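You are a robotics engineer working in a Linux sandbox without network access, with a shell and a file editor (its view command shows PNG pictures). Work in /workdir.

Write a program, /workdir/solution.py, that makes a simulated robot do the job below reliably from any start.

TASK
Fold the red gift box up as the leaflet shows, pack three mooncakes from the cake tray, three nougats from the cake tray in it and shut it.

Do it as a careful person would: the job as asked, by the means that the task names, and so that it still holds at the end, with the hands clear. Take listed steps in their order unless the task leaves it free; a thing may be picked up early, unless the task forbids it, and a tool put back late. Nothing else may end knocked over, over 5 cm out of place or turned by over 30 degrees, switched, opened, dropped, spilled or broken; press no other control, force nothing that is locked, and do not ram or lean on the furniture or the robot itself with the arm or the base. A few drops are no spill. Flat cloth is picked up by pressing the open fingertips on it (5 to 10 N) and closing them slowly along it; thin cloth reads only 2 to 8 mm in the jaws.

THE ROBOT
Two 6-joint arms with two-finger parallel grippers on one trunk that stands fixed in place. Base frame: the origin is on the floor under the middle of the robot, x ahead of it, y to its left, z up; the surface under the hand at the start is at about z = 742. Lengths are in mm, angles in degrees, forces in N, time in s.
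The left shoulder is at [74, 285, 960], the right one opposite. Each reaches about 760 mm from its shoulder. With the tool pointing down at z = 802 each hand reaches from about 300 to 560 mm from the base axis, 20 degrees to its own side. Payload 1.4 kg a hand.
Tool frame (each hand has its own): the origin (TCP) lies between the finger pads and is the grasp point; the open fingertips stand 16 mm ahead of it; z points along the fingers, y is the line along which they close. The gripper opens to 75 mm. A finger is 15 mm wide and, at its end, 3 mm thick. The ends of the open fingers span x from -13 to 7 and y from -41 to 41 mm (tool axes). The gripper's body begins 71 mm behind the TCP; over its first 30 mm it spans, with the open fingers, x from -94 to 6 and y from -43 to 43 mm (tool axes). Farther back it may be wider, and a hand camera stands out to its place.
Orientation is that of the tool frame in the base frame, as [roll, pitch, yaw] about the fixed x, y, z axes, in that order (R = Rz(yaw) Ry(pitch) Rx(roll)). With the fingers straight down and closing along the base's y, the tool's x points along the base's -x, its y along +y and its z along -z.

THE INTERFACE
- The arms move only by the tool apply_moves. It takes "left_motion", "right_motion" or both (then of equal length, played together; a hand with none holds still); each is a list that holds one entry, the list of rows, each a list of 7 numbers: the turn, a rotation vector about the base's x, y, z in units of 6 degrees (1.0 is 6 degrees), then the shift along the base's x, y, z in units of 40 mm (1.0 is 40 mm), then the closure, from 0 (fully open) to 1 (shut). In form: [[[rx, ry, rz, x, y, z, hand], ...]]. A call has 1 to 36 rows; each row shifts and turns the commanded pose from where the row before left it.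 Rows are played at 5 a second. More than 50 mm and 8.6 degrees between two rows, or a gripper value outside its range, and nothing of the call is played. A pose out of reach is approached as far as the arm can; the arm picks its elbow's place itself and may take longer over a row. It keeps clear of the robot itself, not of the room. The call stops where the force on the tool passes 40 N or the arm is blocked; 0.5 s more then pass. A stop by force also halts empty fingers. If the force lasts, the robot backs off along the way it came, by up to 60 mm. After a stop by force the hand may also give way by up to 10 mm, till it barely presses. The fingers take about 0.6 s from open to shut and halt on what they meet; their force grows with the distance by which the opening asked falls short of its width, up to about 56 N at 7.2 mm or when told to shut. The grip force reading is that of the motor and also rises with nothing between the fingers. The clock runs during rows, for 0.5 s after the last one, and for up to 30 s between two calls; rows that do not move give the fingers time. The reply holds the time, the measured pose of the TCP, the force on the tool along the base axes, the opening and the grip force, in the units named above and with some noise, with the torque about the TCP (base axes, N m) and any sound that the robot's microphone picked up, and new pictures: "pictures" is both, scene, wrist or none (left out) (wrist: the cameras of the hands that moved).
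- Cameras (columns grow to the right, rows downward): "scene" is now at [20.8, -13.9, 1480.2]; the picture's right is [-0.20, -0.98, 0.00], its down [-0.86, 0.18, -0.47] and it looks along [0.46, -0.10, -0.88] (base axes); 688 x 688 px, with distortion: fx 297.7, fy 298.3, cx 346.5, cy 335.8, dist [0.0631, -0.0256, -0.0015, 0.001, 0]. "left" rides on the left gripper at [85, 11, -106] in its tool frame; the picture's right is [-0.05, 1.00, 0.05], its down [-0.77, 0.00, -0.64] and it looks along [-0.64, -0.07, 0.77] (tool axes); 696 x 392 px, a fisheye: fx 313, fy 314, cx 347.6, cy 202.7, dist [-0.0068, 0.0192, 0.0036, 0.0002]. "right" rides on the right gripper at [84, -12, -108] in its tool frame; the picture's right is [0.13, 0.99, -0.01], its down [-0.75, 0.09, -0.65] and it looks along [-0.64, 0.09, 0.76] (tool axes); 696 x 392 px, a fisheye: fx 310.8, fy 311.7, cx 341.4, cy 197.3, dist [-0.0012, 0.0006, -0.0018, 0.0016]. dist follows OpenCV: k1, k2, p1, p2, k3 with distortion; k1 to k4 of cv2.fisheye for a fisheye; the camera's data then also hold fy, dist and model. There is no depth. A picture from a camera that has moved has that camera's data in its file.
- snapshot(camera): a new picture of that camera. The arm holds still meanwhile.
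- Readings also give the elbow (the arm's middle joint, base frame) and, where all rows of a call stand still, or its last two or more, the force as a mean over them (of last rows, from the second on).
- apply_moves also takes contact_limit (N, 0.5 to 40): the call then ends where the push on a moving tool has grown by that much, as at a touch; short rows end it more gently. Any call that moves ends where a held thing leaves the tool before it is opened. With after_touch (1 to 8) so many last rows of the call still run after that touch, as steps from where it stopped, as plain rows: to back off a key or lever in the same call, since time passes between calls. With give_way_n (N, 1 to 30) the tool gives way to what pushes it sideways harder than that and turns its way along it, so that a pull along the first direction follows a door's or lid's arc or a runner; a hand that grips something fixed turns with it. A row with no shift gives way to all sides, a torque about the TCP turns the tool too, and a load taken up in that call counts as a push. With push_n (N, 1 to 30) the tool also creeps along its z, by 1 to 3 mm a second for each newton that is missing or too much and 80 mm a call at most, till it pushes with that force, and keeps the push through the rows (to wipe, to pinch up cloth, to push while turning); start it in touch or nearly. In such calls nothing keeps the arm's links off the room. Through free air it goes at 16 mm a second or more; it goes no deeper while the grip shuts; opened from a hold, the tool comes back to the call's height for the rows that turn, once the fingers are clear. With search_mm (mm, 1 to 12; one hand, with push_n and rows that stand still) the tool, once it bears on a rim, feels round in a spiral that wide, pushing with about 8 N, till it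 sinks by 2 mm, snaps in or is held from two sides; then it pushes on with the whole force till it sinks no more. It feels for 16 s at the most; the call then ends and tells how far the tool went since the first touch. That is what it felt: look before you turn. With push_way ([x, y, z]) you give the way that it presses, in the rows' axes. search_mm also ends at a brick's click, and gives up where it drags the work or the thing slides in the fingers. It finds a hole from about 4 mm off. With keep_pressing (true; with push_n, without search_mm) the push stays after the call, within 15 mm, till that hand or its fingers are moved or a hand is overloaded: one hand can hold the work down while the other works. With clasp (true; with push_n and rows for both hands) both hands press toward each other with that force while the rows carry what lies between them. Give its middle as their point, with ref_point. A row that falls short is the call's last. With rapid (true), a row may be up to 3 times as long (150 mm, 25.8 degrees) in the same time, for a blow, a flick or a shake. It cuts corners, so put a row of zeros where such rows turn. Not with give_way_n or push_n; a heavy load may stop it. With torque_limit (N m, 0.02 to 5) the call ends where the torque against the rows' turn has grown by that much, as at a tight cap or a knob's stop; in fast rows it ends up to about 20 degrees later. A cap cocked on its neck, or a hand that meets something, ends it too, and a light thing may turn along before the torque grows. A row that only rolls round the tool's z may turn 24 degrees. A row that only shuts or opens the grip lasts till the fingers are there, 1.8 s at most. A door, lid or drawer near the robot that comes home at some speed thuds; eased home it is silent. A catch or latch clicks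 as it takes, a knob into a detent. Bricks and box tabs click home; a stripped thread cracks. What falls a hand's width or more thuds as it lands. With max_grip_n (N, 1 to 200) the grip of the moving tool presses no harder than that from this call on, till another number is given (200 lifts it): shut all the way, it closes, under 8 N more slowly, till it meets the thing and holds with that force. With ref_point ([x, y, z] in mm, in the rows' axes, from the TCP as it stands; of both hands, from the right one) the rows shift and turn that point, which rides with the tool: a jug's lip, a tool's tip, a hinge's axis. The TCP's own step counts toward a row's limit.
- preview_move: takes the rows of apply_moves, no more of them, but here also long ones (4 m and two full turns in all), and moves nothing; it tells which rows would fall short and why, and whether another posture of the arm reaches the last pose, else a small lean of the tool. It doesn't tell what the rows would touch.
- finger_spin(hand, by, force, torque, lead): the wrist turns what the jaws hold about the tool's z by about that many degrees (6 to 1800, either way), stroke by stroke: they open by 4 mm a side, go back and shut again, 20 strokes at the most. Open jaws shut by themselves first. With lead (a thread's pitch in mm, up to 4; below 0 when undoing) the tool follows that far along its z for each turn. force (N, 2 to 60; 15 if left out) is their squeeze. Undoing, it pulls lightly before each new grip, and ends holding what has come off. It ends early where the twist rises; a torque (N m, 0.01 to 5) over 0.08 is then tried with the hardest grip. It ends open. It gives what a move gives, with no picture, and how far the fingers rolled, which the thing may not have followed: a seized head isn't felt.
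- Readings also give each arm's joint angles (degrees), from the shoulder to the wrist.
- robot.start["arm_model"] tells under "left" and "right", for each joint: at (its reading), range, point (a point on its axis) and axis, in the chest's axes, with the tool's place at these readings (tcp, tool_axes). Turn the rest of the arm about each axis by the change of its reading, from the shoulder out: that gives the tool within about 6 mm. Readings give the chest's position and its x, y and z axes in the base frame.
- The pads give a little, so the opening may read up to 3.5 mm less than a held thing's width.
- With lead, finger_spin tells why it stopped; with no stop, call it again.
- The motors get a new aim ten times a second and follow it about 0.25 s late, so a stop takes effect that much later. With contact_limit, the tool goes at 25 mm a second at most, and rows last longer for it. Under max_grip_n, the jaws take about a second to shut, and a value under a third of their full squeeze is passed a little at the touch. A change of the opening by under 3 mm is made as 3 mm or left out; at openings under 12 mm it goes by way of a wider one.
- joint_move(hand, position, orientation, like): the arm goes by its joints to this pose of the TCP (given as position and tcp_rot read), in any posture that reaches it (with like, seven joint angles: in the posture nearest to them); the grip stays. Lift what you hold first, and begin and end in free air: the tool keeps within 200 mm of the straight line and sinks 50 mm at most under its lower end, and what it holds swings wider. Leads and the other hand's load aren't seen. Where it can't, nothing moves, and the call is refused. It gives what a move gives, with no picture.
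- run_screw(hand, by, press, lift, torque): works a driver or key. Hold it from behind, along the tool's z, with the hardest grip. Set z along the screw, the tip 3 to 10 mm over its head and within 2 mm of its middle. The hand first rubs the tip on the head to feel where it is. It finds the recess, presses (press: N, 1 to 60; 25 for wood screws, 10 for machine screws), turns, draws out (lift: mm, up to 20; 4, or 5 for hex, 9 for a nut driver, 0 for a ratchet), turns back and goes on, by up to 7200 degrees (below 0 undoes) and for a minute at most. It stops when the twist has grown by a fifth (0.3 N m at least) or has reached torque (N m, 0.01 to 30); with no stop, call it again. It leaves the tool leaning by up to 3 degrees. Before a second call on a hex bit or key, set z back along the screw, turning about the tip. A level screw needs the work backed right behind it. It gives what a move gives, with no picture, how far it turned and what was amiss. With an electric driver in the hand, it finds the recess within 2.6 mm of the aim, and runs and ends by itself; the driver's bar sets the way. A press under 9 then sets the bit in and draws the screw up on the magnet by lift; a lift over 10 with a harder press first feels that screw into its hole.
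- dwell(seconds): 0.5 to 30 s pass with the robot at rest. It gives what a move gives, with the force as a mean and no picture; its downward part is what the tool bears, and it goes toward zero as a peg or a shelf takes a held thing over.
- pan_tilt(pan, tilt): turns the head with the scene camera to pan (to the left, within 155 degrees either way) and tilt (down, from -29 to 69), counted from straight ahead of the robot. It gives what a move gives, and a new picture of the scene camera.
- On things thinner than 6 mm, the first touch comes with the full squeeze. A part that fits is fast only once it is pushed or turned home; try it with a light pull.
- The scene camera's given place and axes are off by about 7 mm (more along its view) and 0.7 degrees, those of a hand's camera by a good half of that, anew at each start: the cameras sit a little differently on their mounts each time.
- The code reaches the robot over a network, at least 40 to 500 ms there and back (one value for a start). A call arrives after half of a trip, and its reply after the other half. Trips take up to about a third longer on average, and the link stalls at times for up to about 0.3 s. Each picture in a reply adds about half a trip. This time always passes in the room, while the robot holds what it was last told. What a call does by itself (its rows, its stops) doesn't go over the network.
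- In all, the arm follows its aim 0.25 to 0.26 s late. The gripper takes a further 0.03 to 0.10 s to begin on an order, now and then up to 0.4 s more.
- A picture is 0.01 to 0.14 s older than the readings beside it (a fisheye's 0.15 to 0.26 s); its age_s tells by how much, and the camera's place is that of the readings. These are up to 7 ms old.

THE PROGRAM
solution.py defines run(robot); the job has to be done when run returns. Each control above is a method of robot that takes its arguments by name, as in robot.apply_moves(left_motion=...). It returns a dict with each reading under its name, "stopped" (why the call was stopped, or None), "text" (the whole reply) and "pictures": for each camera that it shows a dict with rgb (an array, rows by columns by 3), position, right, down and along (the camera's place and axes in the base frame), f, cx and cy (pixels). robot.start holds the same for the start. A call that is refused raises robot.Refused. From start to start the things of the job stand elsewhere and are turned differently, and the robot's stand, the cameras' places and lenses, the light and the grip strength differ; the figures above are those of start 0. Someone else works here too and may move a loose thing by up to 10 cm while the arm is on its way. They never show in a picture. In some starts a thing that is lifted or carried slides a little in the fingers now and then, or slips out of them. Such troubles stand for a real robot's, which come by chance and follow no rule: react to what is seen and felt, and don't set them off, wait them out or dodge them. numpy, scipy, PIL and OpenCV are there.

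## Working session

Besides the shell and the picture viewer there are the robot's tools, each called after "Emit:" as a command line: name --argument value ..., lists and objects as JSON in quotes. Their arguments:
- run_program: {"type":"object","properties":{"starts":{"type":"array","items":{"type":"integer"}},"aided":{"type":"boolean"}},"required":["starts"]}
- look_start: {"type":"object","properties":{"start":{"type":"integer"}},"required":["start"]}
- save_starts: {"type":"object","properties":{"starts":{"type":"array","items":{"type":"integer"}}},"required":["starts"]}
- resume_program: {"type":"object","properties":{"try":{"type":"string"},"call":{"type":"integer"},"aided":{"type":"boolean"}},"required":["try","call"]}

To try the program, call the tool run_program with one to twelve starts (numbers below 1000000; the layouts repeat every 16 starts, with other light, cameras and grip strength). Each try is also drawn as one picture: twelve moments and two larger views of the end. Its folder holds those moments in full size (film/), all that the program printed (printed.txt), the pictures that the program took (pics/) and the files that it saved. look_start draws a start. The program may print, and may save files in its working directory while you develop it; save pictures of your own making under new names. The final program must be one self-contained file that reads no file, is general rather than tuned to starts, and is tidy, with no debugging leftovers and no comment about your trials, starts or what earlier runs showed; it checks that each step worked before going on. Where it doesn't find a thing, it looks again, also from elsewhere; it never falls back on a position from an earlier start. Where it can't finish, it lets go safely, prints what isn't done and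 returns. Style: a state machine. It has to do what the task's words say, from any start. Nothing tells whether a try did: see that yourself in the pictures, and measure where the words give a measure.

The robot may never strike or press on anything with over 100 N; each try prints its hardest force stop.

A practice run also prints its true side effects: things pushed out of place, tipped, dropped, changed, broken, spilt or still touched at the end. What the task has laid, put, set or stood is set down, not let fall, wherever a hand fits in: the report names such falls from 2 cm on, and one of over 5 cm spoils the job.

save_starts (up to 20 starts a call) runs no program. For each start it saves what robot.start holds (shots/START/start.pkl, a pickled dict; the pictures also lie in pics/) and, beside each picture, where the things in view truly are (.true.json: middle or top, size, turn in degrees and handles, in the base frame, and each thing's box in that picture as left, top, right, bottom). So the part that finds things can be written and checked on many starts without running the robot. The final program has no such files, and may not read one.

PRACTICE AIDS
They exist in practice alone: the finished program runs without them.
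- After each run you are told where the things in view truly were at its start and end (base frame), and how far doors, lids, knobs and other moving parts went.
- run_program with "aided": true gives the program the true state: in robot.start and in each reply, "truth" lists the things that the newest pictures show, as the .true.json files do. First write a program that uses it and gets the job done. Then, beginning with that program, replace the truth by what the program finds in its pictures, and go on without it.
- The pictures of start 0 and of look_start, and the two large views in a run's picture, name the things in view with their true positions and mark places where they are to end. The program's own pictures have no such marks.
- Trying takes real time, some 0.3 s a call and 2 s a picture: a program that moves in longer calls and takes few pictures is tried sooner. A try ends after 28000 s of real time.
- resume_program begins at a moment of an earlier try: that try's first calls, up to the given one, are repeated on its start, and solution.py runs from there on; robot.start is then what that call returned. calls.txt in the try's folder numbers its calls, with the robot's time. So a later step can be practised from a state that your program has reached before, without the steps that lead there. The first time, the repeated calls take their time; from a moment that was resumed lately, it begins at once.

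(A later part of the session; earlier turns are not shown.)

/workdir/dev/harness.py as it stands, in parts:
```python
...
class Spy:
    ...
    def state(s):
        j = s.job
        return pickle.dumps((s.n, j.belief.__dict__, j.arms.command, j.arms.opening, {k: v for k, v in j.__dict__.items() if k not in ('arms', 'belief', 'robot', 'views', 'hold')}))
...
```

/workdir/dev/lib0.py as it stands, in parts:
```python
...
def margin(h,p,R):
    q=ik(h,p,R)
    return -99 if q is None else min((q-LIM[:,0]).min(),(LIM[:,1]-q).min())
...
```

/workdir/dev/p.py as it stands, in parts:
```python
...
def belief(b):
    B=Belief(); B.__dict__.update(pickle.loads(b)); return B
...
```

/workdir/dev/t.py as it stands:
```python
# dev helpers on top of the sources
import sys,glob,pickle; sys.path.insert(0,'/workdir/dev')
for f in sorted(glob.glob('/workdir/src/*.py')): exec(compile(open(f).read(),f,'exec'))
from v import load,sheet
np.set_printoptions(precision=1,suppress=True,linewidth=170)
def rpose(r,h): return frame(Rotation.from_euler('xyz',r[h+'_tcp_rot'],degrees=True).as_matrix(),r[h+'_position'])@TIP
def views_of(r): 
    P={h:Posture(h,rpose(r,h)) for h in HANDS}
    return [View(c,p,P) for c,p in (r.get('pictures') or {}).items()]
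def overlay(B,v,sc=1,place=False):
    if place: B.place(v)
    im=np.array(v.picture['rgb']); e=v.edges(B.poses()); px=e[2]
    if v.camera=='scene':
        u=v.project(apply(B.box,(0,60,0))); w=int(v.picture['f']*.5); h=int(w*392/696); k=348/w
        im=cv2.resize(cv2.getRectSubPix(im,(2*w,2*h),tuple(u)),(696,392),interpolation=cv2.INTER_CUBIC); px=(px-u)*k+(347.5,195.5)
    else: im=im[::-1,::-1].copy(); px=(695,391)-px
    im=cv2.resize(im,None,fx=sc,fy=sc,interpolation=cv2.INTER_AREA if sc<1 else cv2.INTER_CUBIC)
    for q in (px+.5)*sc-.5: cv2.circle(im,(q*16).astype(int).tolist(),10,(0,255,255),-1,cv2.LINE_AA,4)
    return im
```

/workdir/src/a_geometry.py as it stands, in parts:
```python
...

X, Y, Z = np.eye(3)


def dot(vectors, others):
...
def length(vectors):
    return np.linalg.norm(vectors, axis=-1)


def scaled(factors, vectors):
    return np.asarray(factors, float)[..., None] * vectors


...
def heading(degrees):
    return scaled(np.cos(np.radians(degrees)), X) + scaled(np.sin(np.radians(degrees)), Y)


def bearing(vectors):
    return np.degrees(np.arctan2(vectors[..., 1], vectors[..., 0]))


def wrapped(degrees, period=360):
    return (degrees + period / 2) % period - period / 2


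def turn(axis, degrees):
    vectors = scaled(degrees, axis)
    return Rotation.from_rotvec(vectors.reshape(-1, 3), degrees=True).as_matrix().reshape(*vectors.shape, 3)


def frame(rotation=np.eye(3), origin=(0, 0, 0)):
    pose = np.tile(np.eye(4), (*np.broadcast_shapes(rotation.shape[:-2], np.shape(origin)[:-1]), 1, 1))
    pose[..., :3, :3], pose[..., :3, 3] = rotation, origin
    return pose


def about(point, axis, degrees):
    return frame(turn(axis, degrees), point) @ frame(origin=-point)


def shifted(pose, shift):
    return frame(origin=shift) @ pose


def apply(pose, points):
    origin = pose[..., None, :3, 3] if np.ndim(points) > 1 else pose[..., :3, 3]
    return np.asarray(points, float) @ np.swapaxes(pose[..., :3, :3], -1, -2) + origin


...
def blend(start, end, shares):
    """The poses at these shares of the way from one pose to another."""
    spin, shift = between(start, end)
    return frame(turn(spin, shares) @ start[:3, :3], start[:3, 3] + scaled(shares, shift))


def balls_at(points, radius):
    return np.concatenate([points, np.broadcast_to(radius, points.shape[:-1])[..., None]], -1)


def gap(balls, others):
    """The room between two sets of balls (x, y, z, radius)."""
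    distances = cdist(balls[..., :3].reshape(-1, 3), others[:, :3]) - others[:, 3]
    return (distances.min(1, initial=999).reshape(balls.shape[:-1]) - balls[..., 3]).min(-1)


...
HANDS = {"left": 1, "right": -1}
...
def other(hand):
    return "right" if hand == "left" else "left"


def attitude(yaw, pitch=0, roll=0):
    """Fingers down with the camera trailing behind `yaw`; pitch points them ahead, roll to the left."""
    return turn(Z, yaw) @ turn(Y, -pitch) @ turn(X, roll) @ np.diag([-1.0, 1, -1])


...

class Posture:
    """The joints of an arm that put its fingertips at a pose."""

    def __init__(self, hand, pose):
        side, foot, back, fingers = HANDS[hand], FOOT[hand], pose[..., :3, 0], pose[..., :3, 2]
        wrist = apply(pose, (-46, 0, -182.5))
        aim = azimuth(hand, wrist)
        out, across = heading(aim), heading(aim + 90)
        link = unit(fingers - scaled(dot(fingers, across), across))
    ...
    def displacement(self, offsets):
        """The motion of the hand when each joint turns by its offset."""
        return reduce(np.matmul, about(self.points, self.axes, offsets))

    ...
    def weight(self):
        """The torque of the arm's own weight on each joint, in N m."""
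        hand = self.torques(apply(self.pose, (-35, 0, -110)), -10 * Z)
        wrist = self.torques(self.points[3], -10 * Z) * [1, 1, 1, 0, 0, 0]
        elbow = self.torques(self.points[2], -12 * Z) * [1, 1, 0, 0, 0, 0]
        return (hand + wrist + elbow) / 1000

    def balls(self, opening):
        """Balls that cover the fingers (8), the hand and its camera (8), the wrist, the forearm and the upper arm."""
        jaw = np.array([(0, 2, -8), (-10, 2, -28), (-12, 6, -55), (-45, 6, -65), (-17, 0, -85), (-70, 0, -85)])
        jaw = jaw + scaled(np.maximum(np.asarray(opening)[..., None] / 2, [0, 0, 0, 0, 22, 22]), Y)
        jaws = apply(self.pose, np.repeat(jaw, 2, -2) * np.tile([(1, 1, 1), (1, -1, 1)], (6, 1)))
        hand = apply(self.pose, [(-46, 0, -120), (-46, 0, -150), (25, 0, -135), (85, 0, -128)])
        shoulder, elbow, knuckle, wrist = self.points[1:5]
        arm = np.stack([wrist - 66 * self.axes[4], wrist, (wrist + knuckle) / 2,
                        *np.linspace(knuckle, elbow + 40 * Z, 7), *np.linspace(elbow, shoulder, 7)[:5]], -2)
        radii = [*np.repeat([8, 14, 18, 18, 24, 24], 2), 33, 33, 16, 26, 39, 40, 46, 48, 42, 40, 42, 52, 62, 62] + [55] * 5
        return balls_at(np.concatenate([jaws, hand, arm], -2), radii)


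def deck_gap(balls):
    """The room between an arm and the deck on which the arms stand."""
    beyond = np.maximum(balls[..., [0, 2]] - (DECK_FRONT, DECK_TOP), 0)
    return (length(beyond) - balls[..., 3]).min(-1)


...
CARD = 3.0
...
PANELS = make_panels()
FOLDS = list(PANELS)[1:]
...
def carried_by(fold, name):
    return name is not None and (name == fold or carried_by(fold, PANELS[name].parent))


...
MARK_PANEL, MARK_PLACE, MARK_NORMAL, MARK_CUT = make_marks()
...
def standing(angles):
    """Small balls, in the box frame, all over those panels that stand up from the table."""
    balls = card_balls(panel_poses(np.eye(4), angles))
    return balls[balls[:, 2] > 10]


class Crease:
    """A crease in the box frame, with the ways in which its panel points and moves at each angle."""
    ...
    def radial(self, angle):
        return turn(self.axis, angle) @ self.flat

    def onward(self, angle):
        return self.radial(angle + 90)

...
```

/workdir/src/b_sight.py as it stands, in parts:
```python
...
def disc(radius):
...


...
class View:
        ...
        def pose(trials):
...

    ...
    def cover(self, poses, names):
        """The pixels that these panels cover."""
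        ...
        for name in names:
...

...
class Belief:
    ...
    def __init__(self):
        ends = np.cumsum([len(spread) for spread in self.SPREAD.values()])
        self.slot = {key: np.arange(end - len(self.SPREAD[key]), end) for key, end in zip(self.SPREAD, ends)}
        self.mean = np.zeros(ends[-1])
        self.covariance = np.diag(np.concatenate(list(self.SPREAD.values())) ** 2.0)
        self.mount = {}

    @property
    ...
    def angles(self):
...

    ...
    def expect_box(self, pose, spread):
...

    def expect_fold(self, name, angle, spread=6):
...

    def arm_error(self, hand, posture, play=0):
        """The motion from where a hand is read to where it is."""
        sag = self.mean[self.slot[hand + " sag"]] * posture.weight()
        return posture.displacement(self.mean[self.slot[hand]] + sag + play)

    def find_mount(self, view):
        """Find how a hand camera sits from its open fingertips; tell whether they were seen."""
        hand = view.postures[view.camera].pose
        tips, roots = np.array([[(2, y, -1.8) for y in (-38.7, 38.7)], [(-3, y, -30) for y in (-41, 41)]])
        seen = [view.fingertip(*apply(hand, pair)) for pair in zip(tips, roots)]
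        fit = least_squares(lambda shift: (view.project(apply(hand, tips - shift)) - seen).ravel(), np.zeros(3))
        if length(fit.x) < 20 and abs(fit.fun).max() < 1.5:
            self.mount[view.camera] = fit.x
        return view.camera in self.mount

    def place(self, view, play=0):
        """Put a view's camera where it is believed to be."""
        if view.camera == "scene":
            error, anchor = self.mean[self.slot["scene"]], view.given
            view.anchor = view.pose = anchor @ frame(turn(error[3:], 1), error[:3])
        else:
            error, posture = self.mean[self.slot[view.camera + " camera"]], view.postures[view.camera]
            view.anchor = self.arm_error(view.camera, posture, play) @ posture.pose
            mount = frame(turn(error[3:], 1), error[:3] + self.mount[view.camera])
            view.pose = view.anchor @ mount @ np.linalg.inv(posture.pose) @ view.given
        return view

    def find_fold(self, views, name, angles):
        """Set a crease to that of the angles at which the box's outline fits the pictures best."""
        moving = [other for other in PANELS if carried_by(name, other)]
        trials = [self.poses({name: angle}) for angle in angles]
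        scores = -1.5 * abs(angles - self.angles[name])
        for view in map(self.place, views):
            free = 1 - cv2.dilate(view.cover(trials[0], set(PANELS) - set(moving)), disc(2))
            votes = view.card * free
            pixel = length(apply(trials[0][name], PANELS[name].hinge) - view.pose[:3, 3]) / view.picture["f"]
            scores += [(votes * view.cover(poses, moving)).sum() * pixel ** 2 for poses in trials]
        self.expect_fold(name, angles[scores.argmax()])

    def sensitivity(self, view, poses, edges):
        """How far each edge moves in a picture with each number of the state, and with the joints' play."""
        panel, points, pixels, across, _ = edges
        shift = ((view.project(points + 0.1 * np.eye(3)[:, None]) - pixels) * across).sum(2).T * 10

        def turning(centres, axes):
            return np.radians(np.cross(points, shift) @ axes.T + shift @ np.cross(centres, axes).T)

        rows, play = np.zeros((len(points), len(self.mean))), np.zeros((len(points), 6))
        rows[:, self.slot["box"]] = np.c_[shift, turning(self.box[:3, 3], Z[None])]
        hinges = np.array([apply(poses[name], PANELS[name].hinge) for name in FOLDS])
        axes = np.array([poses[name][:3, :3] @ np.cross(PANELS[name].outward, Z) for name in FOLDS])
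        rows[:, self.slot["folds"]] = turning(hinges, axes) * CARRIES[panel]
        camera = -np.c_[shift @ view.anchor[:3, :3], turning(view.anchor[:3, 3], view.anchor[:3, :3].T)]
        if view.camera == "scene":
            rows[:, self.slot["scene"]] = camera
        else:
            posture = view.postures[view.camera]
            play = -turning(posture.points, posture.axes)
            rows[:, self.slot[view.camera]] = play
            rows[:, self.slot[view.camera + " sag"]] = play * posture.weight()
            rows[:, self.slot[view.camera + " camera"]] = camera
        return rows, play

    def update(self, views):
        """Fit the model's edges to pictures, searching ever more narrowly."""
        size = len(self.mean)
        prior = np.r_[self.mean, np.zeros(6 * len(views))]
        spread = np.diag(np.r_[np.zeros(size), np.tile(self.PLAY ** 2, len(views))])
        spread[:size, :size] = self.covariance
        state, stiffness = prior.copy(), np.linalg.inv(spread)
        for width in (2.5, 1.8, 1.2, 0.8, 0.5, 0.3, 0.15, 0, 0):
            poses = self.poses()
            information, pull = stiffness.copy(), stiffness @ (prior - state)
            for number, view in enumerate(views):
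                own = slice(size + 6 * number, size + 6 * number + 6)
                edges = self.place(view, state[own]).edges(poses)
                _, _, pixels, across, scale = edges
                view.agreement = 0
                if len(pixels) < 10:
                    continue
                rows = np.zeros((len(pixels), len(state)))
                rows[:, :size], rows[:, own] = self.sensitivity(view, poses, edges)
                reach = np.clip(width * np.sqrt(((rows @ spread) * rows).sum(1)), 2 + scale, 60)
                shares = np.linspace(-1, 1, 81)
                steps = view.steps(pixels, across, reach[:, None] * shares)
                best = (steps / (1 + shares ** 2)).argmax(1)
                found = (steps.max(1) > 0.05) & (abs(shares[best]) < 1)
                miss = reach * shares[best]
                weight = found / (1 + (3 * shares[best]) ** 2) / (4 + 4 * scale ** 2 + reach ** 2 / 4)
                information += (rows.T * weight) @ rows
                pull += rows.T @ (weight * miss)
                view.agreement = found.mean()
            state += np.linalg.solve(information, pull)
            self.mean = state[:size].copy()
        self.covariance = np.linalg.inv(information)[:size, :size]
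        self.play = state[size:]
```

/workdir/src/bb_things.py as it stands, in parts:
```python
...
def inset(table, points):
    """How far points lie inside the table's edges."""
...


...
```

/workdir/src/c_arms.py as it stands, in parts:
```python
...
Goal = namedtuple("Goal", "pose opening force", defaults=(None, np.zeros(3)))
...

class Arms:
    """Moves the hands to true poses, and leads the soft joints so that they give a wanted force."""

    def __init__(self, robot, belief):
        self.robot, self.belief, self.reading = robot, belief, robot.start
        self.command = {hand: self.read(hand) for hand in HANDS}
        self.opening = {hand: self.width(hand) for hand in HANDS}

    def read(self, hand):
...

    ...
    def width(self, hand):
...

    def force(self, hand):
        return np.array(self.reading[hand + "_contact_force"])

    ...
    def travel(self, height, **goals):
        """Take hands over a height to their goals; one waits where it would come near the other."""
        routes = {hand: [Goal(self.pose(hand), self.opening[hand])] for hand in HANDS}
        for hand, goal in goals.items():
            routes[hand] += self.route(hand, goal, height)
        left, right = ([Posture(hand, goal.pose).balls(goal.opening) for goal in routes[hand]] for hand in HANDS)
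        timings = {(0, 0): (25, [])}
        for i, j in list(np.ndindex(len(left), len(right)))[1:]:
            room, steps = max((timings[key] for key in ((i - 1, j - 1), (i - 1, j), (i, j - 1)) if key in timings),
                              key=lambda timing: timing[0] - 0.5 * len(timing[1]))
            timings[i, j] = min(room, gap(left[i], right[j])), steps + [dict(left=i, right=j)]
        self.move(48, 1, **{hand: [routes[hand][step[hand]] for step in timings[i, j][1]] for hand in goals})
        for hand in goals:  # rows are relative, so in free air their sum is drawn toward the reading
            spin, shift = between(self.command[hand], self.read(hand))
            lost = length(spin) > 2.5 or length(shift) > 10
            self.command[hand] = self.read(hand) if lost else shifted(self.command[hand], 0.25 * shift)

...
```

View /workdir/tmp/a.png

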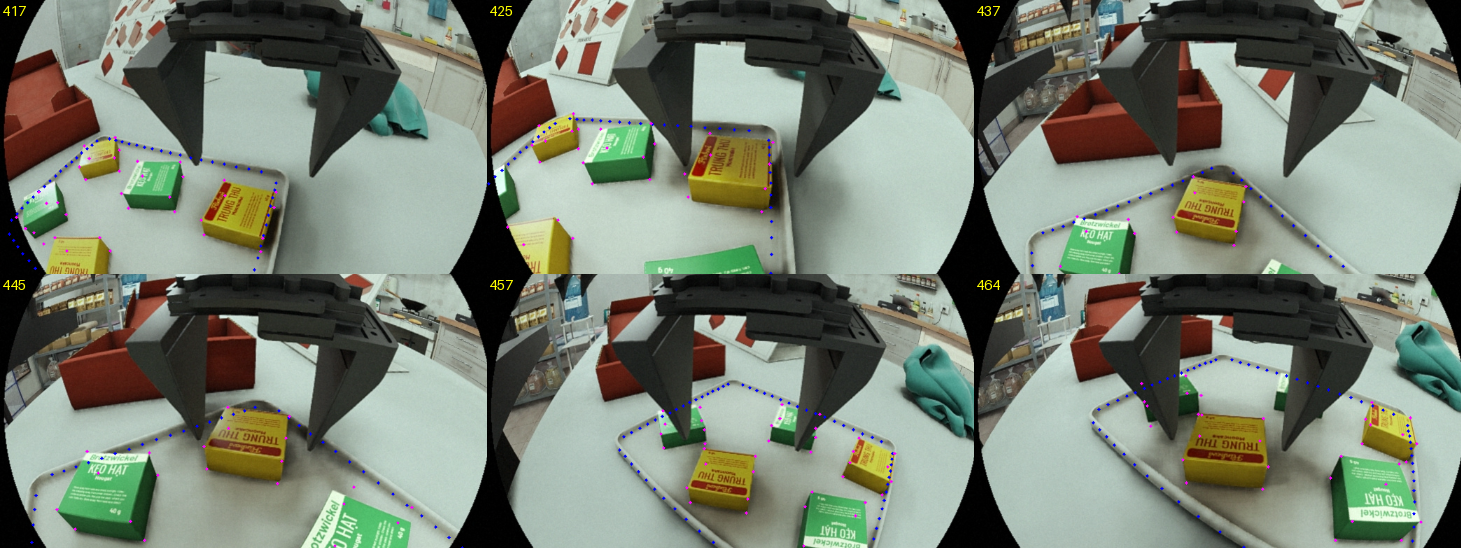

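```bash
cd /workdir && python - <<'E'
s=open('src/a_geometry.py').read()
old=s[s.index('    def balls(self, opening):'):s.index('def deck_gap')]
new='''    def balls(self, opening):
        """Balls that cover the hand, the wrist, the forearm and the upper arm."""
        shoulder, elbow, knuckle, wrist = self.points[1:5]
        arm = np.stack([wrist - 66 * self.axes[4], wrist, (wrist + knuckle) / 2,
                        *np.linspace(knuckle, elbow + 40 * Z, 7), *np.linspace(elbow, shoulder, 7)[:5]], -2)
        radii = [39, 40, 46, 48, 42, 40, 42, 52, 62, 62] + [55] * 5
        return np.concatenate([hand_balls(self.pose, opening), balls_at(arm, radii)], -2)


'''
s=s.replace(old,new)
s=s.replace('''class Posture:''','''def hand_balls(pose, opening):
    """Balls that cover the fingers from their tips on (8), then the hand and its camera (8)."""
    jaw = np.array([(0, 2, -8), (-10, 2, -28), (-12, 6, -55), (-45, 6, -65), (-17, 0, -85), (-70, 0, -85)])
    jaw = jaw + scaled(np.maximum(np.asarray(opening)[..., None] / 2, [0, 0, 0, 0, 22, 22]), Y)
    jaws = apply(pose, np.repeat(jaw, 2, -2) * np.tile([(1, 1, 1), (1, -1, 1)], (6, 1)))
    body = apply(pose, [(-46, 0, -120), (-46, 0, -150), (25, 0, -135), (85, 0, -128)])
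    return balls_at(np.concatenate([jaws, body], -2), [*np.repeat([8, 14, 18, 18, 24, 24], 2), 33, 33, 16, 26])


class Posture:''')
s=s.replace('''X, Y, Z = np.eye(3)
''','''X, Y, Z = np.eye(3)
NOTHING = np.zeros((0, 4))
''')
open('src/a_geometry.py','w').write(s)

s=open('src/b_sight.py').read()
s=s.replace('''        self.mount = {}
''','''        self.mount, self.play = {}, dict.fromkeys(("scene", *HANDS), 0)
''')
old=s[s.index('    def arm_error('):s.index('    def find_mount')]
new='''    def loosen(self, spread):
        """Allow for the box having shifted and its bent creases having crept."""
        slot = self.slot["folds"]
        self.covariance[slot, slot] += (spread * np.where(self.mean[slot] > 15, 0.4, 0.1)) ** 2
        self.expect_box(self.box, spread)

    def arm_error(self, hand, posture):
        """The motion from where a hand is read to where it is."""
        sag = self.mean[self.slot[hand + " sag"]] * posture.weight()
        return posture.displacement(self.mean[self.slot[hand]] + sag + self.play[hand])

'''
s=s.replace(old,new)
s=s.replace('def place(self, view, play=0):','def place(self, view):').replace('self.arm_error(view.camera, posture, play)','self.arm_error(view.camera, posture)')
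old=s[s.index('    def find_fold('):s.index('    def sensitivity')]
new='''    def find_folds(self, views, states):
        """Set creases to that of the states at which the box's outline and edges fit the pictures best."""
        moving = [name for name in PANELS if any(carried_by(fold, name) for fold in states[0])]
        marks = np.isin(MARK_PANEL, [list(PANELS).index(name) for name in moving])
        trials = [self.poses(state) for state in states]
        scores = np.array([-3.0 * sum(abs(state[name] - self.angles[name]) for name in state) for state in states])
        for view in map(self.place, views):
            votes = view.card * (1 - cv2.dilate(view.cover(trials[0], set(PANELS) - set(moving)), disc(2)))
            pixel = length(apply(trials[0][moving[0]], PANELS[moving[0]].hinge) - view.pose[:3, 3]) / view.picture["f"]
            for number, poses in enumerate(trials):
                _, _, pixels, across, scale = view.edges(poses, marks)
                steps = view.steps(pixels, across, (1 + 1.5 * scale[:, None]) * np.linspace(-1, 1, 7)).max(1)
                scores[number] += (votes * view.cover(poses, moving)).sum() * pixel ** 2 + 200 * (np.clip(steps, 0, 0.12) - 0.04).sum()
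        for name, angle in states[scores.argmax()].items():
            self.expect_fold(name, angle, 3)

'''
s=s.replace(old,new)
s=s.replace('''                edges = self.place(view, state[own]).edges(poses)
''','''                self.play[view.camera] = state[own]
                edges = self.place(view).edges(poses)
''')
s=s.replace('''        """Fit the model's edges to pictures, searching ever more narrowly."""''','''        """Fit the model's edges to pictures, searching ever more narrowly; tell what share of them was found."""''')
s=s.replace('''            information, pull = stiffness.copy(), stiffness @ (prior - state)
''','''            information, pull, matches = stiffness.copy(), stiffness @ (prior - state), [False]
''')
s=s.replace('''                view.agreement = 0
''','').replace('''                view.agreement = found.mean()
''','''                matches += list(found)
''').replace('''        self.play = state[size:]
''','''        return np.mean(matches)
''')
open('src/b_sight.py','w').write(s)

s=open('src/c_arms.py').read()
s=s.replace('''class Arms:''','''def placed(origin, goal):
    return Goal(origin @ goal.pose, goal.opening, origin[:3, :3] @ goal.force)


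class Arms:''')
s=s.replace('''        routes = {hand: [Goal(self.pose(hand), self.opening[hand])] for hand in HANDS}
''','''        self.belief.play.update(dict.fromkeys(goals, 0))
        routes = {hand: [Goal(self.pose(hand), self.opening[hand])] for hand in HANDS}
''')
s=s.replace('''    def force(self, hand):''','''    def carries(self, hand):
        return self.opening[hand] < 1 and self.width(hand) > 15

    def force(self, hand):''')
open('src/c_arms.py','w').write(s)
E
cat > src/d_plan.py <<'E'

# ---------------------------------------------------------------- choosing how to work

Way = namedtuple("Way", "cost choice goals")
Work = namedtuple("Work", "strokes holds", defaults=(None,))
Plan = namedtuple("Plan", "cost ways")
Room = namedtuple("Room", "table obstacles")


def shortage(room, least, ample):
    """The cost of having less than ample room."""
    return np.where(room < least, np.inf, np.maximum(ample - room, 0))


class Ways:
    """Ways for a hand to do something, each with equally many goals; at the first it keeps clear of obstacles."""

    def __init__(self, ways, obstacles=NOTHING, hands=tuple(HANDS)):
        self.ways, self.hands = list(ways), hands
        self.poses, self.openings, self.forces = (np.array([[goal[part] for goal in way.goals] for way in self.ways])
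                                                  for part in range(3))
        room = gap(hand_balls(self.poses[:, 0], self.openings[:, 0]), obstacles)
        self.costs = [way.cost for way in self.ways] + shortage(room, 2, 15)

    def rate(self, hand, origin, room, bound):
        """The cost, the number and the swept balls of each way that costs an arm less than a bound, cheapest first."""
        numbers = np.flatnonzero(self.costs < bound)
        numbers = numbers[Posture(hand, origin @ self.poses[numbers]).margin.min(1) > 5]
        if not len(numbers):
            return []
        posture, openings, forces = Posture(hand, origin @ self.poses[numbers]), self.openings[numbers], self.forces[numbers]
        led = Posture(hand, posture.led(forces @ origin[:3, :3].T))  # the robot also judges the pose that is asked of it
        balls = np.concatenate([posture.balls(openings), led.balls(openings)[:, :, 8:]], 2)
        near = room.obstacles[length(room.obstacles[:, :2] - balls[:, :, 0, :2].mean((0, 1))) < 330]
        inside = inset(room.table, balls[:, :, :2, :3]).min(2)
        footing = np.where((abs(inside + 35) < 15) & (openings > 0), 25, shortage(inside, 28, 45))  # not on the table's rim
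        costs = (self.costs[numbers] + 1.5 * shortage(np.minimum(posture.margin, led.margin).min(1), 5, 18)
                 + 0.02 * (length(forces) * shortage(posture.angles[..., 2], 0, 60)).max(1)  # a stretched arm misreads forces
                 + np.where(self.poses[numbers, :, 2, 3] < 6, footing, 0).max(1)
                 + shortage(np.minimum(deck_gap(balls) - 10, gap(balls[:, :, :20], near)).min(1), 2, 15))
        return [(costs[index], numbers[index], balls[index, :, 8:].reshape(-1, 4))
                for index in np.argsort(costs) if costs[index] < bound]


def plan(work, origin, room, bound=999):
    """The cheapest stroke of one hand and, where the work needs it, the way for the other hand to hold against it."""
    best = Plan(bound, {})
    for hand in work.strokes.hands:
        strokes = work.strokes.rate(hand, origin, room, best.cost)[:20]
        if strokes and not work.holds:
            best = Plan(strokes[0][0], {hand: work.strokes.ways[strokes[0][1]]})
        holds = strokes and work.holds and work.holds.rate(other(hand), origin, room, best.cost - strokes[0][0])
        if not holds:
            continue
        costs, numbers, balls = map(np.array, zip(*holds))
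        for cost, number, swept in strokes:
            push = work.strokes.ways[number].goals[1]
            twist = abs(np.cross(push.pose[:3, 3] - work.holds.poses[numbers, 0, :3, 3], push.force)[:, 2])
            totals = cost + costs + 0.08 * shortage(-twist, -600, 0)
            for batch in np.array_split(np.argsort(totals)[:200], 5):
                batch = batch[totals[batch] < best.cost]
                sums = totals[batch] + shortage(gap(balls[batch], swept), 20, 45)
                if sums.min(initial=np.inf) < best.cost:
                    hold = work.holds.ways[numbers[batch[sums.argmin()]]]
                    best = Plan(sums.min(), {hand: work.strokes.ways[number], other(hand): hold})
    return best

E
cat > src/e_ways.py <<'E'

# ---------------------------------------------------------------- what the hands do, in the box frame

HOLD, PRISE, DRAG = 20, 12, 7
FLOOR_SPOTS = list(product(range(-70, 71, 35), range(-62, 63, 31)))
LID_SPOTS = list(product(range(-70, 71, 35), range(152, 250, 24)))
LEANS = [(0, np.eye(3))] + [(lean, turn(heading(toward), lean)) for lean in (14, 26) for toward in range(0, 360, 45)]
Hook = namedtuple("Hook", "along side pitch lean opening")

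# Stages of rolling the front: the angles of the front wall and of the knee above it, the opening, the push inward and down.
ROLL = ((54, 32, 62), (72, 45, 62, 3, 1), (82, 56, 62, 3, 2), (90, 66, 62, 2.5, 3), (91, 80, 62, 1, 4), (90, 90, 62, 0, 5),
        (90, 104, 60, 0, 5), (90, 112, 56, 0, 5), (90, 120, 48, 0, 5), (90, 128, 40, 0, 5), (90, 136, 35, 0, 5),
        (90, 146, 30, 0, 4), (90, 158, 23, 0, 2), (90, 170, 16, 0, 1))
# Stages of shutting: the angles of the back wall and of the lid, and how far from its end the lid is pushed.
SWING = ((55, 8, 42), (72, 12, 42), (88, 14, 40), (90, 28, 36), (90, 42, 34), (90, 56, 33))
TUCK = ((90, 64, 32), (90, 70, 31), (90, 76, 30), (90, 81, 29))
SEAT = ((90, 86, 28), (90, 90, 27))
# The way (y, z, load) of the fingers that hold the front wall down and then guide the lid's flap in behind it.
GUIDE = ((-81, 55.5, 12), (-81, 60), (-70, 58), (-72, 49), (-78, 60), (-100, 100))


def presses(spots, obstacles, load=HOLD, motions=(np.eye(4),)):
    """The ways to press shut fingertips on one of these spots of the card, and to take it through motions."""
    stances = [(lean, frame(tilt @ attitude(yaw))) for lean, tilt in LEANS for yaw in range(0, 360, 45)]
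    tracks = [(spot, motions @ frame(origin=(*spot, CARD / 2))) for spot in spots]
    return Ways((Way(0.3 * lean, spot, [Goal(pose, 0, -load * Z) for pose in track @ stance])
                 for spot, track in tracks for lean, stance in stances), obstacles)


def holds(spots, angles, *states):
    """The ways to hold the card down while its creases pass through these states."""
    return presses(spots, np.unique(np.concatenate([standing({**angles, **state}) for state in ({}, *states)]), axis=0))


def sliding(angles, motion, contents):
    """Dragging the card over the table: with one fingertip, or with two far apart to turn it."""
    drags = partial(presses, obstacles=np.r_[standing(angles), contents], load=DRAG,
                    motions=blend(np.eye(4), motion, np.linspace(0, 1, 4)))
    if abs(bearing(motion[:, 0])) < 1:
        return Work(drags([(0, 66)] if angles["back wall"] > 10 else [(0, 66), (0, 105)]))
    return Work(drags(list(product((-60, 0, 60), (190, 250)))), drags(list(product((-50, 0, 50), (-55, 0)))))


def on_panel(crease, hook, angle, overlap=0.0, effort=1.0):
    """The goal of open fingers whose outer pad raises a panel by its cut edge, and then pushes it over."""
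    lean = np.interp(angle, (40, 70), (hook.lean, 0))
    opening = np.interp(angle, (45, 100), (hook.opening, 25))
    edge = crease.middle + hook.along * crease.axis + crease.depth * crease.radial(angle) - CARD / 2 * crease.onward(angle)
    point = edge - overlap * crease.radial(max(angle, 90 - lean)) + opening / 2 * crease.onward(90 - lean)
    force = crease.push(angle, crease.depth - 8) - np.interp(angle, (15, 35, 65), (6, 4, 0)) * crease.radial(angle)
    rotation = turn(crease.axis, -lean) @ attitude(bearing(crease.axis * hook.side), hook.pitch)
    return Goal(frame(rotation, point), opening, effort * force)


def prising(crease, hook, angle):
    push = np.interp(angle, (2, 12), (7, PRISE))
    return on_panel(crease, hook, angle)._replace(force=np.interp(angle, (0, 12), (-1, 2)) * Z - push * crease.flat)


def beside_panel(crease, hook, room=5.0, angle=0.0, overlap=0.0):
    goal = on_panel(crease, hook, angle, overlap, 0)
    return goal._replace(pose=shifted(goal.pose, room * crease.flat))


def creasing(angles, name, target):
    """Bending a panel whose crease lies on the table."""
    crease, ways = Crease(angles, name), []
    places = (-22, 0, 22) if name == "inner wall" else crease.places  # between its tabs
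    for along, side, pitch, jaws in product(places, (1, -1), (-10, 0, 12), ((10, 40), (6, 72))):
        hook = Hook(along, side, pitch, *jaws)
        goals = [beside_panel(crease, hook), prising(crease, hook, 40)]
        goals += [on_panel(crease, hook, angle, 9) for angle in np.linspace(55, target, 3)]
        ways.append(Way(0.1 * abs(along) + hook.lean + 0.8 * abs(pitch), hook, goals))
    spots = LID_SPOTS if carried_by("lid", name) else FLOOR_SPOTS
    return Work(Ways(ways), holds(spots, angles, {name: min(target, 90)}, {name: target}))


def peg(rotation, point, force):
    """The goal of shut fingers whose flanks push at a point."""
    return Goal(frame(rotation, point) @ frame(origin=(5, 0, 16)), 0, force)


def on_ear(crease, rotation, angle, room=0):
    """The goal of shut fingers that turn an ear in; they first push on its end, which does not tip the side over."""
    radius, behind, thrust = (np.interp(angle, (0, 20, 45, 90, 135), table)
                              for table in ((65, 64, 60, 42, 42), (0, 2, 6, 7, 11), (2, 4, 2.5, 0, 0)))
    point = (crease.middle + 14 * crease.axis * np.sign(crease.axis[2]) + radius * crease.radial(angle)
             - behind * crease.onward(angle) + room * crease.flat)
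    return peg(rotation, point, (crease.push(angle, radius) - thrust * crease.radial(angle)) * (room == 0))


def on_side(ear, rotation, room):
    """The goal of shut fingers that push the side with this ear upright."""
    signs = np.sign(ear.middle)
    return peg(rotation, signs * (113 + room, 62, 50), -2 * signs * X * (room == 0))


def tucking(angles, name, target):
    """Turning an ear in and righting its side."""
    crease, ways = Crease(angles, name), []
    for (lean, tilt), slant in product(LEANS, (60, 85, 240, 265)):
        rotation = tilt @ attitude(bearing(crease.radial(slant)))
        goals = [on_ear(crease, rotation, angles[name], 9), *(on_ear(crease, rotation, angle) for angle in (20, 70, target)),
                 on_side(crease, rotation, 28)]
        ways.append(Way(0.5 * lean + 40 * max(rotation[2, 0], 0), rotation, goals))
    return Work(Ways(ways), holds(FLOOR_SPOTS, angles, {name: 90}, {name: target}))


def on_front(crease, along, side, wall, knee, opening, inward=0.0, down=0.0, lean=0, room=0):
    """The goal of fingers that roll the front up: the inner one pushes the inner wall over, the outer one backs the wall."""
    angle = wall + knee
    root = crease.middle + along * crease.axis + 53.1 * crease.radial(wall) + 6.8 * crease.radial(wall + knee / 2)
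    point = root + 49.6 * crease.radial(angle) - 14 * crease.radial(max(angle, 90)) - CARD / 2 * crease.onward(angle)
    point += (np.interp(angle, (90, 170, 200), (5, 3, 0)) + opening / 2 + room) * crease.flat
    rotation = turn(crease.axis, -lean) @ attitude(bearing(side * crease.axis))
    return Goal(frame(rotation, point), opening, -inward * crease.flat - down * Z)


def paddling(crease, along, side, wall, knee):
    """The goals of shut fingers that raise the front by the inner wall's edge, and then push below the knee."""
    at = partial(on_front, crease, along, side, opening=0, lean=18)
    goals = [at(wall, knee, room=12)]
    goals += [at(angle, knee + more, inward=3, down=0.5) for angle, more in ((8, 7), (20, 14), (35, 18), (52, 21), (62, 22))
              if angle > wall]
    for out, up, inward in ((105, 66, 0), (105, 14, 0), (70, 20, 3), (50, 28, 4), (38, 35, 5), (22, 42, 5.5), (3, 44, 5.5)):
        point = crease.middle + along * crease.axis + out * crease.flat + up * Z
        goals.append(Goal(frame(goals[0].pose[:3, :3], point), 0, -inward * crease.flat))
    return goals


def astride(crease, along, side, height, opening=10.5, pitch=-24):
    """The goal of fingers on either side of the rolled front; pitched back, the hand itself comes down on the ridge."""
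    point = crease.middle + along * crease.axis + height * Z + (CARD - opening) / 2 * crease.flat
    return Goal(frame(attitude(bearing(side * crease.axis), pitch), point), opening)


def rolling(angles):
    """Raising the front wall, rolling the inner wall over the ears and pressing its tabs home."""
    crease, ways = Crease(angles, "front wall"), []
    for offset, side in product((55, 75), (1, -1)):
        place = crease, -offset * side, side
        paddle = paddling(*place, angles["front wall"], angles["wall top"] + angles["inner wall"])
        goals = [*paddle[:2], paddle[-1], *(on_front(*place, *stage) for stage in ROLL[::4]), astride(*place, 10)]
        ways.append(Way(0.2 * offset, place, goals))
    return Work(Ways(ways), holds(FLOOR_SPOTS, angles, {"front wall": 90, "wall top": 20, "inner wall": 70}))


def on_wing(sign, roll, angle, opening, effort=0):
    """The goal of fingers that pinch a wing of the lid to bend the back wall up."""
    wall = about(PANELS["back wall"].hinge, X, angle)
    rotation = turn(X, angle / 6) @ attitude(-90, 0, roll)
    return Goal(frame(rotation, apply(wall, (93 * sign, 200, 22))), opening, effort * wall[:3, :3] @ (0, 1, 2.5))


def hoisting(angles):
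    """Raising the back wall with the lid on it."""
    stages = (angles["back wall"], 40), (40, 0, 1), (70, 0, 1)
    ways = (Way(0.5 * abs(grip[1]), grip, [on_wing(*grip, *stage) for stage in stages]) for grip in product((1, -1), (-10, 0, 10)))
    return Work(Ways(ways), holds(FLOOR_SPOTS, angles, {"back wall": 70}))


def on_lid(crease, along, spin, wall, lid, overlap, room=0, down=0):
    """The goal of shut fingers that push the lid over from behind."""
    angle = wall + lid
    end, slope = crease.middle + along * crease.axis + 53.3 * crease.radial(wall) + 163 * crease.radial(angle), max(angle, 64)
    lean, pitch = (np.interp(angle, (70, 180), ends) for ends in ((40, 28), (18, 0)))
    rotation = turn(crease.axis, -lean) @ attitude(bearing(crease.flat) + spin, pitch)
    push = 1.5 * crease.onward(angle) + np.interp(angle, (60, 70, 120, 140), (0, 0.4, 0.4, 0)) * crease.radial(angle)
    point = end - overlap * crease.radial(slope) - (4.5 + room) * crease.onward(slope)
    return Goal(frame(rotation, point), 0, push * (room == 0) - down * Z)


def on_ridge(along, yaw, pitch, y, z, load=0):
    return Goal(frame(turn(X, 26) @ attitude(yaw, pitch), (along, y, z)), 0, -load * Z)


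def shutting(angles):
    """Swinging the lid over while the other hand holds the front wall and guides the flap."""
    crease, start = Crease(angles, "back wall"), (angles["back wall"], angles["lid"], 0, 12)
    strokes = (Way(0.1 * abs(place[1]), place, [on_lid(*place, *stage) for stage in (start, SEAT[-1], *SWING[::2])])
               for place in product([crease], (-25, 0, 25), (-90, 90)))
    guides = (Way(0.1 * abs(place[0]) + 0.8 * abs(place[2]), place, [on_ridge(*place, *stage) for stage in GUIDE])
              for place in product((-40, 0, 40), (0, 180), (-12, 0, 12)))
    return Work(Ways(strokes), Ways(guides))


def at_cake(foot, yaw, height, opening):
    """Pitched like this, the slanted edges of the fingers stay clear of other cakes and of the walls."""
    return Goal(frame(attitude(yaw, 18), foot + height * Z), opening)

E
cat > dev/feas.py <<'E'
import sys; A=sys.argv[1:]
exec(open('/workdir/dev/t.py').read())
import time
flat=dict.fromkeys(FOLDS,0.); sides={**flat,'left side':76,'right side':76}; ears={**sides,**{n:85 for n in FOLDS if 'ear' in n}}
knee={**ears,'wall top':12,'inner wall':21}; lat={**ears,**{n:90 for n in FOLDS if 'side' in n or 'front' in n or n in('wall top','inner wall')}}
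lid={**lat,'left lid wing':95,'right lid wing':95,'lid flap':84}; up={**lid,'back wall':27}
W={'near':lambda:creasing(flat,'left side',140),'far':lambda:creasing(flat,'right side',140),
 **{ab:(lambda n=n:tucking(sides,n,138)) for ab,n in (('lfe','left front ear'),('lbe','left back ear'),('rfe','right front ear'),('rbe','right back ear'))},
 'knee':lambda:creasing(ears,'inner wall',62),'roll':lambda:rolling(knee),'lw':lambda:creasing(lat,'left lid wing',159),'rw':lambda:creasing(lat,'right lid wing',159),'flap':lambda:creasing({**lid,'lid flap':0},'lid flap',140),
 'bw':lambda:hoisting(lid),'shut':lambda:shutting(up),'rot':lambda:sliding(flat,about(np.array([0,70.,0]),Z,-wrapped(YAW,180) or 10),NOTHING)}
room=Room(Table(np.array([Y,X]),np.array([-900,100])),NOTHING)
if __name__=='__main__':
  for YAW in map(float,A[0].split(',')):
    names=A[1:] or list(W); ys=range(-150,301,75); xs=range(480,319,-40); cols=[]; t=time.time()
    for n in names:
        w=W[n](); cols.append([''.join((lambda p:'.' if not p.ways else str(min(int(p.cost/10),9)))(plan(w,frame(turn(Z,YAW),(x,y,743)),room)) for y in ys) for x in xs])
    print('%3d '%YAW+' '.join('%-7s'%n for n in names),'%.0fs'%(time.time()-t))
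    for i,x in enumerate(xs): print(x,' '.join(c[i] for c in cols))
E
(python dev/feas.py 0,-30 > tmp/f1.txt 2>&1 & python dev/feas.py 30,180 > tmp/f2.txt 2>&1; wait; cat tmp/f1.txt tmp/f2.txt)
```

```text
  0 near    far     lfe     lbe     rfe     rbe     knee    roll    lw      rw      flap    bw      shut    rot     20s
480 ....... ....... 222233. 322223. 44..... ...447. 11111.. 55..... ....... ....... 113.... ...53.. ..434.. 000000.
440 ....... ....... 2222233 2222234 344.... ..4435. 110012. 334.... ....... ....... 1114... ...223. .4333.. 0000001
400 ....... 3353335 4443334 3344445 3334... .433336 100001. 2334... ....... 3347... 1113... ..3212. 433335. 0000001
360 8...88. 2343223 555555. 5555556 333349. 4333334 1000002 23335.. .4..... 3225... 1112... .52112. 433335. 0000000
320 ....... 3232335 ....... ....... 333336. 3333333 0000002 ....... ....... 3356... 22226.. 5311117 ....... 0000000
-30 near    far     lfe     lbe     rfe     rbe     knee    roll    lw      rw      flap    bw      shut    rot     14s
480 .2233.. 54..... 333333. 332223. 54434.. ....55. 111101. 5334... ....... ....... .8..... 3225... ....... 000001.
440 322234. 3234... 333334. 3222237 433336. ...5439 111001. 33334.. 7...... ....... 456.... 3322... ....... 000000.
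400 321223. 11235.. 44556.. 2222234 3333334 7944334 1100002 ....3.. 579.... ....... 334.... 33123.. .4..... 000000.
360 2211237 111236. 667.... 3333345 3333333 7643223 1111111 ...43.. 358.... ....... 322.... 32112.. .44.... 000000.
320 .33339. 112334. ....... 6666668 3333333 6432223 3333333 ...544. 345.... ....... 2213... 21112.. ....... 0000001
 30 near    far     lfe     lbe     rfe     rbe     knee    roll    lw      rw      flap    bw      shut    rot     19s
480 3322... ...455. 222333. 333334. 5...... 434458. 2223... ....... 124.... 11114.. 22123.. ...43.. .333... 000000.
440 32223.. .432334 222233. 333333. 45..... 333346. 11124.. 4...... 5...... 22236.. 22125.. ..5333. ....... 0000001
400 221235. 5321123 2222233 5554445 344978. 333335. 11112.. 34..... ....... 55687.. 33337.. ..4222. ....... 0000001
360 211224. 3211113 333333. ..76667 234677. 3333347 111113. 334.... ....... ....... 55449.. ..3212. ....... 0000000
320 3333... 3321112 66666.. ....... 2234658 3333335 111112. 3335... ....... ....... ....... .321113 ....... 0000003
180 near    far     lfe     lbe     rfe     rbe     knee    roll    lw      rw      flap    bw      shut    rot     24s
480 ....... ....... ...447. 44..... 322223. 222233. 111111. ...555. ....... ....... ..31134 35..... 434.... 0000000
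440 ....... ....... ..4435. 344.... 2222234 2222233 100111. ..4333. ....... ....... .411113 22..... 3334... 0000000
400 3353335 ....... .433336 3334... 3344445 4443334 0000111 .433233 .7433.4 ....... .311112 123.... 33334.. 0000000
360 2343223 8...88. 4333334 333349. 5555556 555555. 0000111 5333223 .522343 ...4..4 .211122 1125... 33334.. 0000000
320 3232335 ....... 3333333 333337. ....... ....... 0000011 ....... .653333 ....... 6222223 11135.. ....... 0000000
```

```bash
cd /workdir && grep -h "plan" runs/04[6-9]_*/log.txt runs/05[0-2]_*/log.txt runs/07[2-4]_*/log.txt runs/080_*/log.txt | sort -u | head -20; sed -n '/^STATE=/,$p' runs/049_start0/solution.py | tail -n +2; sed -n '/^STATE=/,$p' runs/074_start0/solution.py | tail -n +2
cp src/d_plan.py tmp/d_plan.bak; sed -i 's/\[:20\]$/[:60]/; s/\[:200\], 5/[:2000], 25/' src/d_plan.py; python dev/feas.py 0 near lw rw; cp tmp/d_plan.bak src/d_plan.py
```

```text
   plan left [-30, 1, 6, 0, 72] 6 hold (-45, 30) (45, 24, 0) 8
   plan left [-5, -1, 6, 0, 72] 20 hold (-75, 230) (-95, 24, 0) 13
   plan left [0, -1, 6, -10, 72] 21 hold (-50, 0) (45, 24, 0) 15
   plan left [0, 1, 6, 0, 72, 25] 6 hold (0, 152) (95, 24, 0) 19
   plan left [0, 1, 6, 0, 72] 6 hold (0, 152) (95, 24, 0) 19
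   plan left [17, 1, 6, -10, 72] 16 hold (0, 152) (-45, 24, 0) 13
   plan left [17, 1, 6, -10, 72] 16 hold (0, 152) (-45, 24, 0) 39
   plan left [32, 1, 6, -10, 72] 22 hold (75, 0) (-45, 24, 0) 13
   plan left [45, 0, 0] 0 hold (25, -65) (-45, 12, 0) 4
   plan left [57, -1, 6, 0, 72] 26 hold (-75, 152) (45, 24, 0) 8
   plan left [95, 0, 0] 8 hold (-50, 0) (45, 12, 0) 5
   plan left [] 0 hold (50, -32) (95, 24, 0) 9
   plan left [] 10 hold (75, -32) (95, 24, 0) 9
   plan left [] 6 hold (-50, -32) (-45, 20, 60) 7
   plan right [0, -1, 6, 0, 72] 6 hold (0, 65) (0, 12, 0) 4
   plan right [0] 0 hold (0, 65) (45, 20, -60) 8
   plan right [45, 0, 0] 0 hold (50, 65) (95, 0, 0) 2
   plan right [95, 12, 0] 6 hold (-75, 65) (95, 0, 0) 3
   plan right [] 2 hold (-75, 65) (0, 20, -60) 6
   plan right [] 6 hold (75, 65) (45, 24, 0) 9
def to(j,x,y): j.slide(frame(j.belief.box[:3,:3],(x,y,j.belief.box[2,3])),[(0,40)])
def main(j):
    to(j,425,100); j.fold_flat_panel('left side',FLOOR_SPOTS,132); SPY.mark('ls')
    to(j,360,150); j.fold_flat_panel('right side',FLOOR_SPOTS,132); SPY.mark('rs')
    assert min(SPY.T[n]['now'] for n in ('left side','right side'))>60
    to(j,420,100)
    for n in ('left front ear','right front ear','left back ear','right back ear'):
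        j.fold_ear(n); SPY.mark(n)
SP=[(x,y) for x in (-75,-40,0,40,75) for y in (152,190,230)]
def main(j):
    A=j.arms
    A.move(10,**{h:[Goal(A.pose(h)),Goal(shifted(A.pose(h),(-30*(h=='left'),0,5))),Goal(shifted(A.pose(h),(-30*(h=='left'),0,40)))] for h in HANDS})
    j.belief.expect_box(frame(turn(Z,-14),(364,8,0)),5); j.belief.expect_fold('left lid wing',18)
    j.survey()
    j.slide(frame(turn(Z,4),(415,30,j.belief.box[2,3])),FLOOR_SPOTS+SP)
    p=j.prise; j.prise=lambda *a:0
    j.fold_flat_panel('left lid wing',SP,168); del j.prise; SPY.mark('wings')
    j.fold_flat_panel('lid flap',SP,172)
  0 near    lw      rw      15s
480 87778.. 7...... .......
440 77777.. 69..... .......
400 777779. 67..... 3347...
360 657568. 449.... 3225...
320 ....... ....... 3356...
```

```bash
cd /workdir && python - <<'E'
s=open('src/d_plan.py').read()
old=s[s.index('            for batch in np.array_split'):s.index('    return best')]
new='''            rough = totals + shortage(gap(balls[:, 7:10], swept), 20, 45)  # by the camera and the wrist alone
            batch = np.argsort(rough)[:min((rough < best.cost).sum(), 80)]
            sums = totals[batch] + shortage(gap(balls[batch], swept), 20, 45)
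            if sums.min(initial=np.inf) < best.cost:
                hold = work.holds.ways[numbers[batch[sums.argmin()]]]
                best = Plan(sums.min(), {hand: work.strokes.ways[number], other(hand): hold})
'''
open('src/d_plan.py','w').write(s.replace(old,new))
s=open('src/e_ways.py').read()
s=s.replace("lean = np.interp(angle, (40, 70), (hook.lean, 0))","lean = np.interp(angle, (40, 70, 90, 135), (hook.lean, 0, 0, 18))")
s=s.replace("range(-70, 71, 35)","range(-76, 77, 38)")
open('src/e_ways.py','w').write(s)
E
(python dev/feas.py 0,-15 > tmp/f1.txt 2>&1 & python dev/feas.py 15,180 > tmp/f2.txt 2>&1; wait; cat tmp/f1.txt tmp/f2.txt)
```

```text
  0 near    far     lfe     lbe     rfe     rbe     knee    roll    lw      rw      flap    bw      shut    rot     15s
480 86668.. ....... 222233. 322223. 45..... ...547. 11111.. 55..... 6...... ....... 111.... ...43.. ..434.. 000000.
440 76667.. ....... 2222233 2222234 344.... ..4435. 110012. 334.... 6...... ....... 1114... ...234. .4333.. 0000001
400 65556.. 3343335 4443334 3344445 3334... .433336 100001. 2334... 45..... 3236... 1112... ..3212. 433335. 0000001
360 543455. 1343123 555555. 5555567 223349. 4332224 1000002 33335.. 33..... 3214... 1112... 532112. 433335. 0000000
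320 ....... 2232224 ....... ....... 222337. 3322224 0000002 ....... ....... 2246... 11115.. 521111. ....... 0000000
-15 near    far     lfe     lbe     rfe     rbe     knee    roll    lw      rw      flap    bw      shut    rot     14s
480 65646.. ....... 322233. 222223. 644.... ....56. 111102. 344.... 9...... ....... 224.... .4223.. ..4.... 000001.
440 544237. 35..... 2222233 2222237 4334... ...4458 1110013 3224... 79..... ....... 213.... .3222.. .445... 000000.
400 3222237 333..56 443333. 3333334 32334.. ..43336 1100012 3223... 35..... ....... 1114... 431114. .433... 000000.
360 3222136 1123345 555558. 5555557 223334. 7433334 1000001 ....... 337.... ....... 1113... 321113. ...24.. 0000001
320 ....... 1112228 ....... 7777778 223333. 4333333 1111110 .....5. 2257... 4347... 1112... 221113. ...33.. 0000001
 15 near    far     lfe     lbe     rfe     rbe     knee    roll    lw      rw      flap    bw      shut    rot     15s
480 64656.. ....... 2222235 322233. 5...... ..4467. 11123.. ....... 33..... 4324... 1113... ...53.. .4333.. 000000.
440 324457. ...533. 2222223 2222235 44..... .43345. 11112.. 44..... 124.... 2223... 1111... ..5334. .33333. 0000001
400 222235. ..33323 3333334 3334444 334..9. 4332349 110012. 235.... 69..... 1123... 11119.. ..4212. .33333. 0000001
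360 122234. 3321122 555556. 5555556 333477. 3332235 110011. 2335... ....... 2244... 11127.. .52112. ....... 0000000
320 ....... 2211124 777777. ....... 3333477 3332224 1100013 3334... ....... 4498... 3233... .41111. ....... 0000001
180 near    far     lfe     lbe     rfe     rbe     knee    roll    lw      rw      flap    bw      shut    rot     20s
480 ....... 86668.. ...547. 45..... 322223. 222233. 111111. ...555. ....... ....666 ..11112 34..... 434.... 0000000
440 ....... 76667.. ..4435. 344.... 2222234 2222233 100111. ..4333. ....... ...7666 .411111 32..... 3334... 0000000
400 3343335 65556.. .433336 3334... 3344445 4443334 0000111 .433233 .6323.3 ...5465 .211111 123.... 33334.. 0000000
360 1343123 543455. 4332224 223349. 5555567 555555. 0000111 5333323 .412343 ...3333 .211111 11235.. 33334.. 0000000
320 2232224 ....... 3322224 222337. ....... ....... 0000011 ....... .642222 ....... 5111111 11125.. ....... 0000000
```

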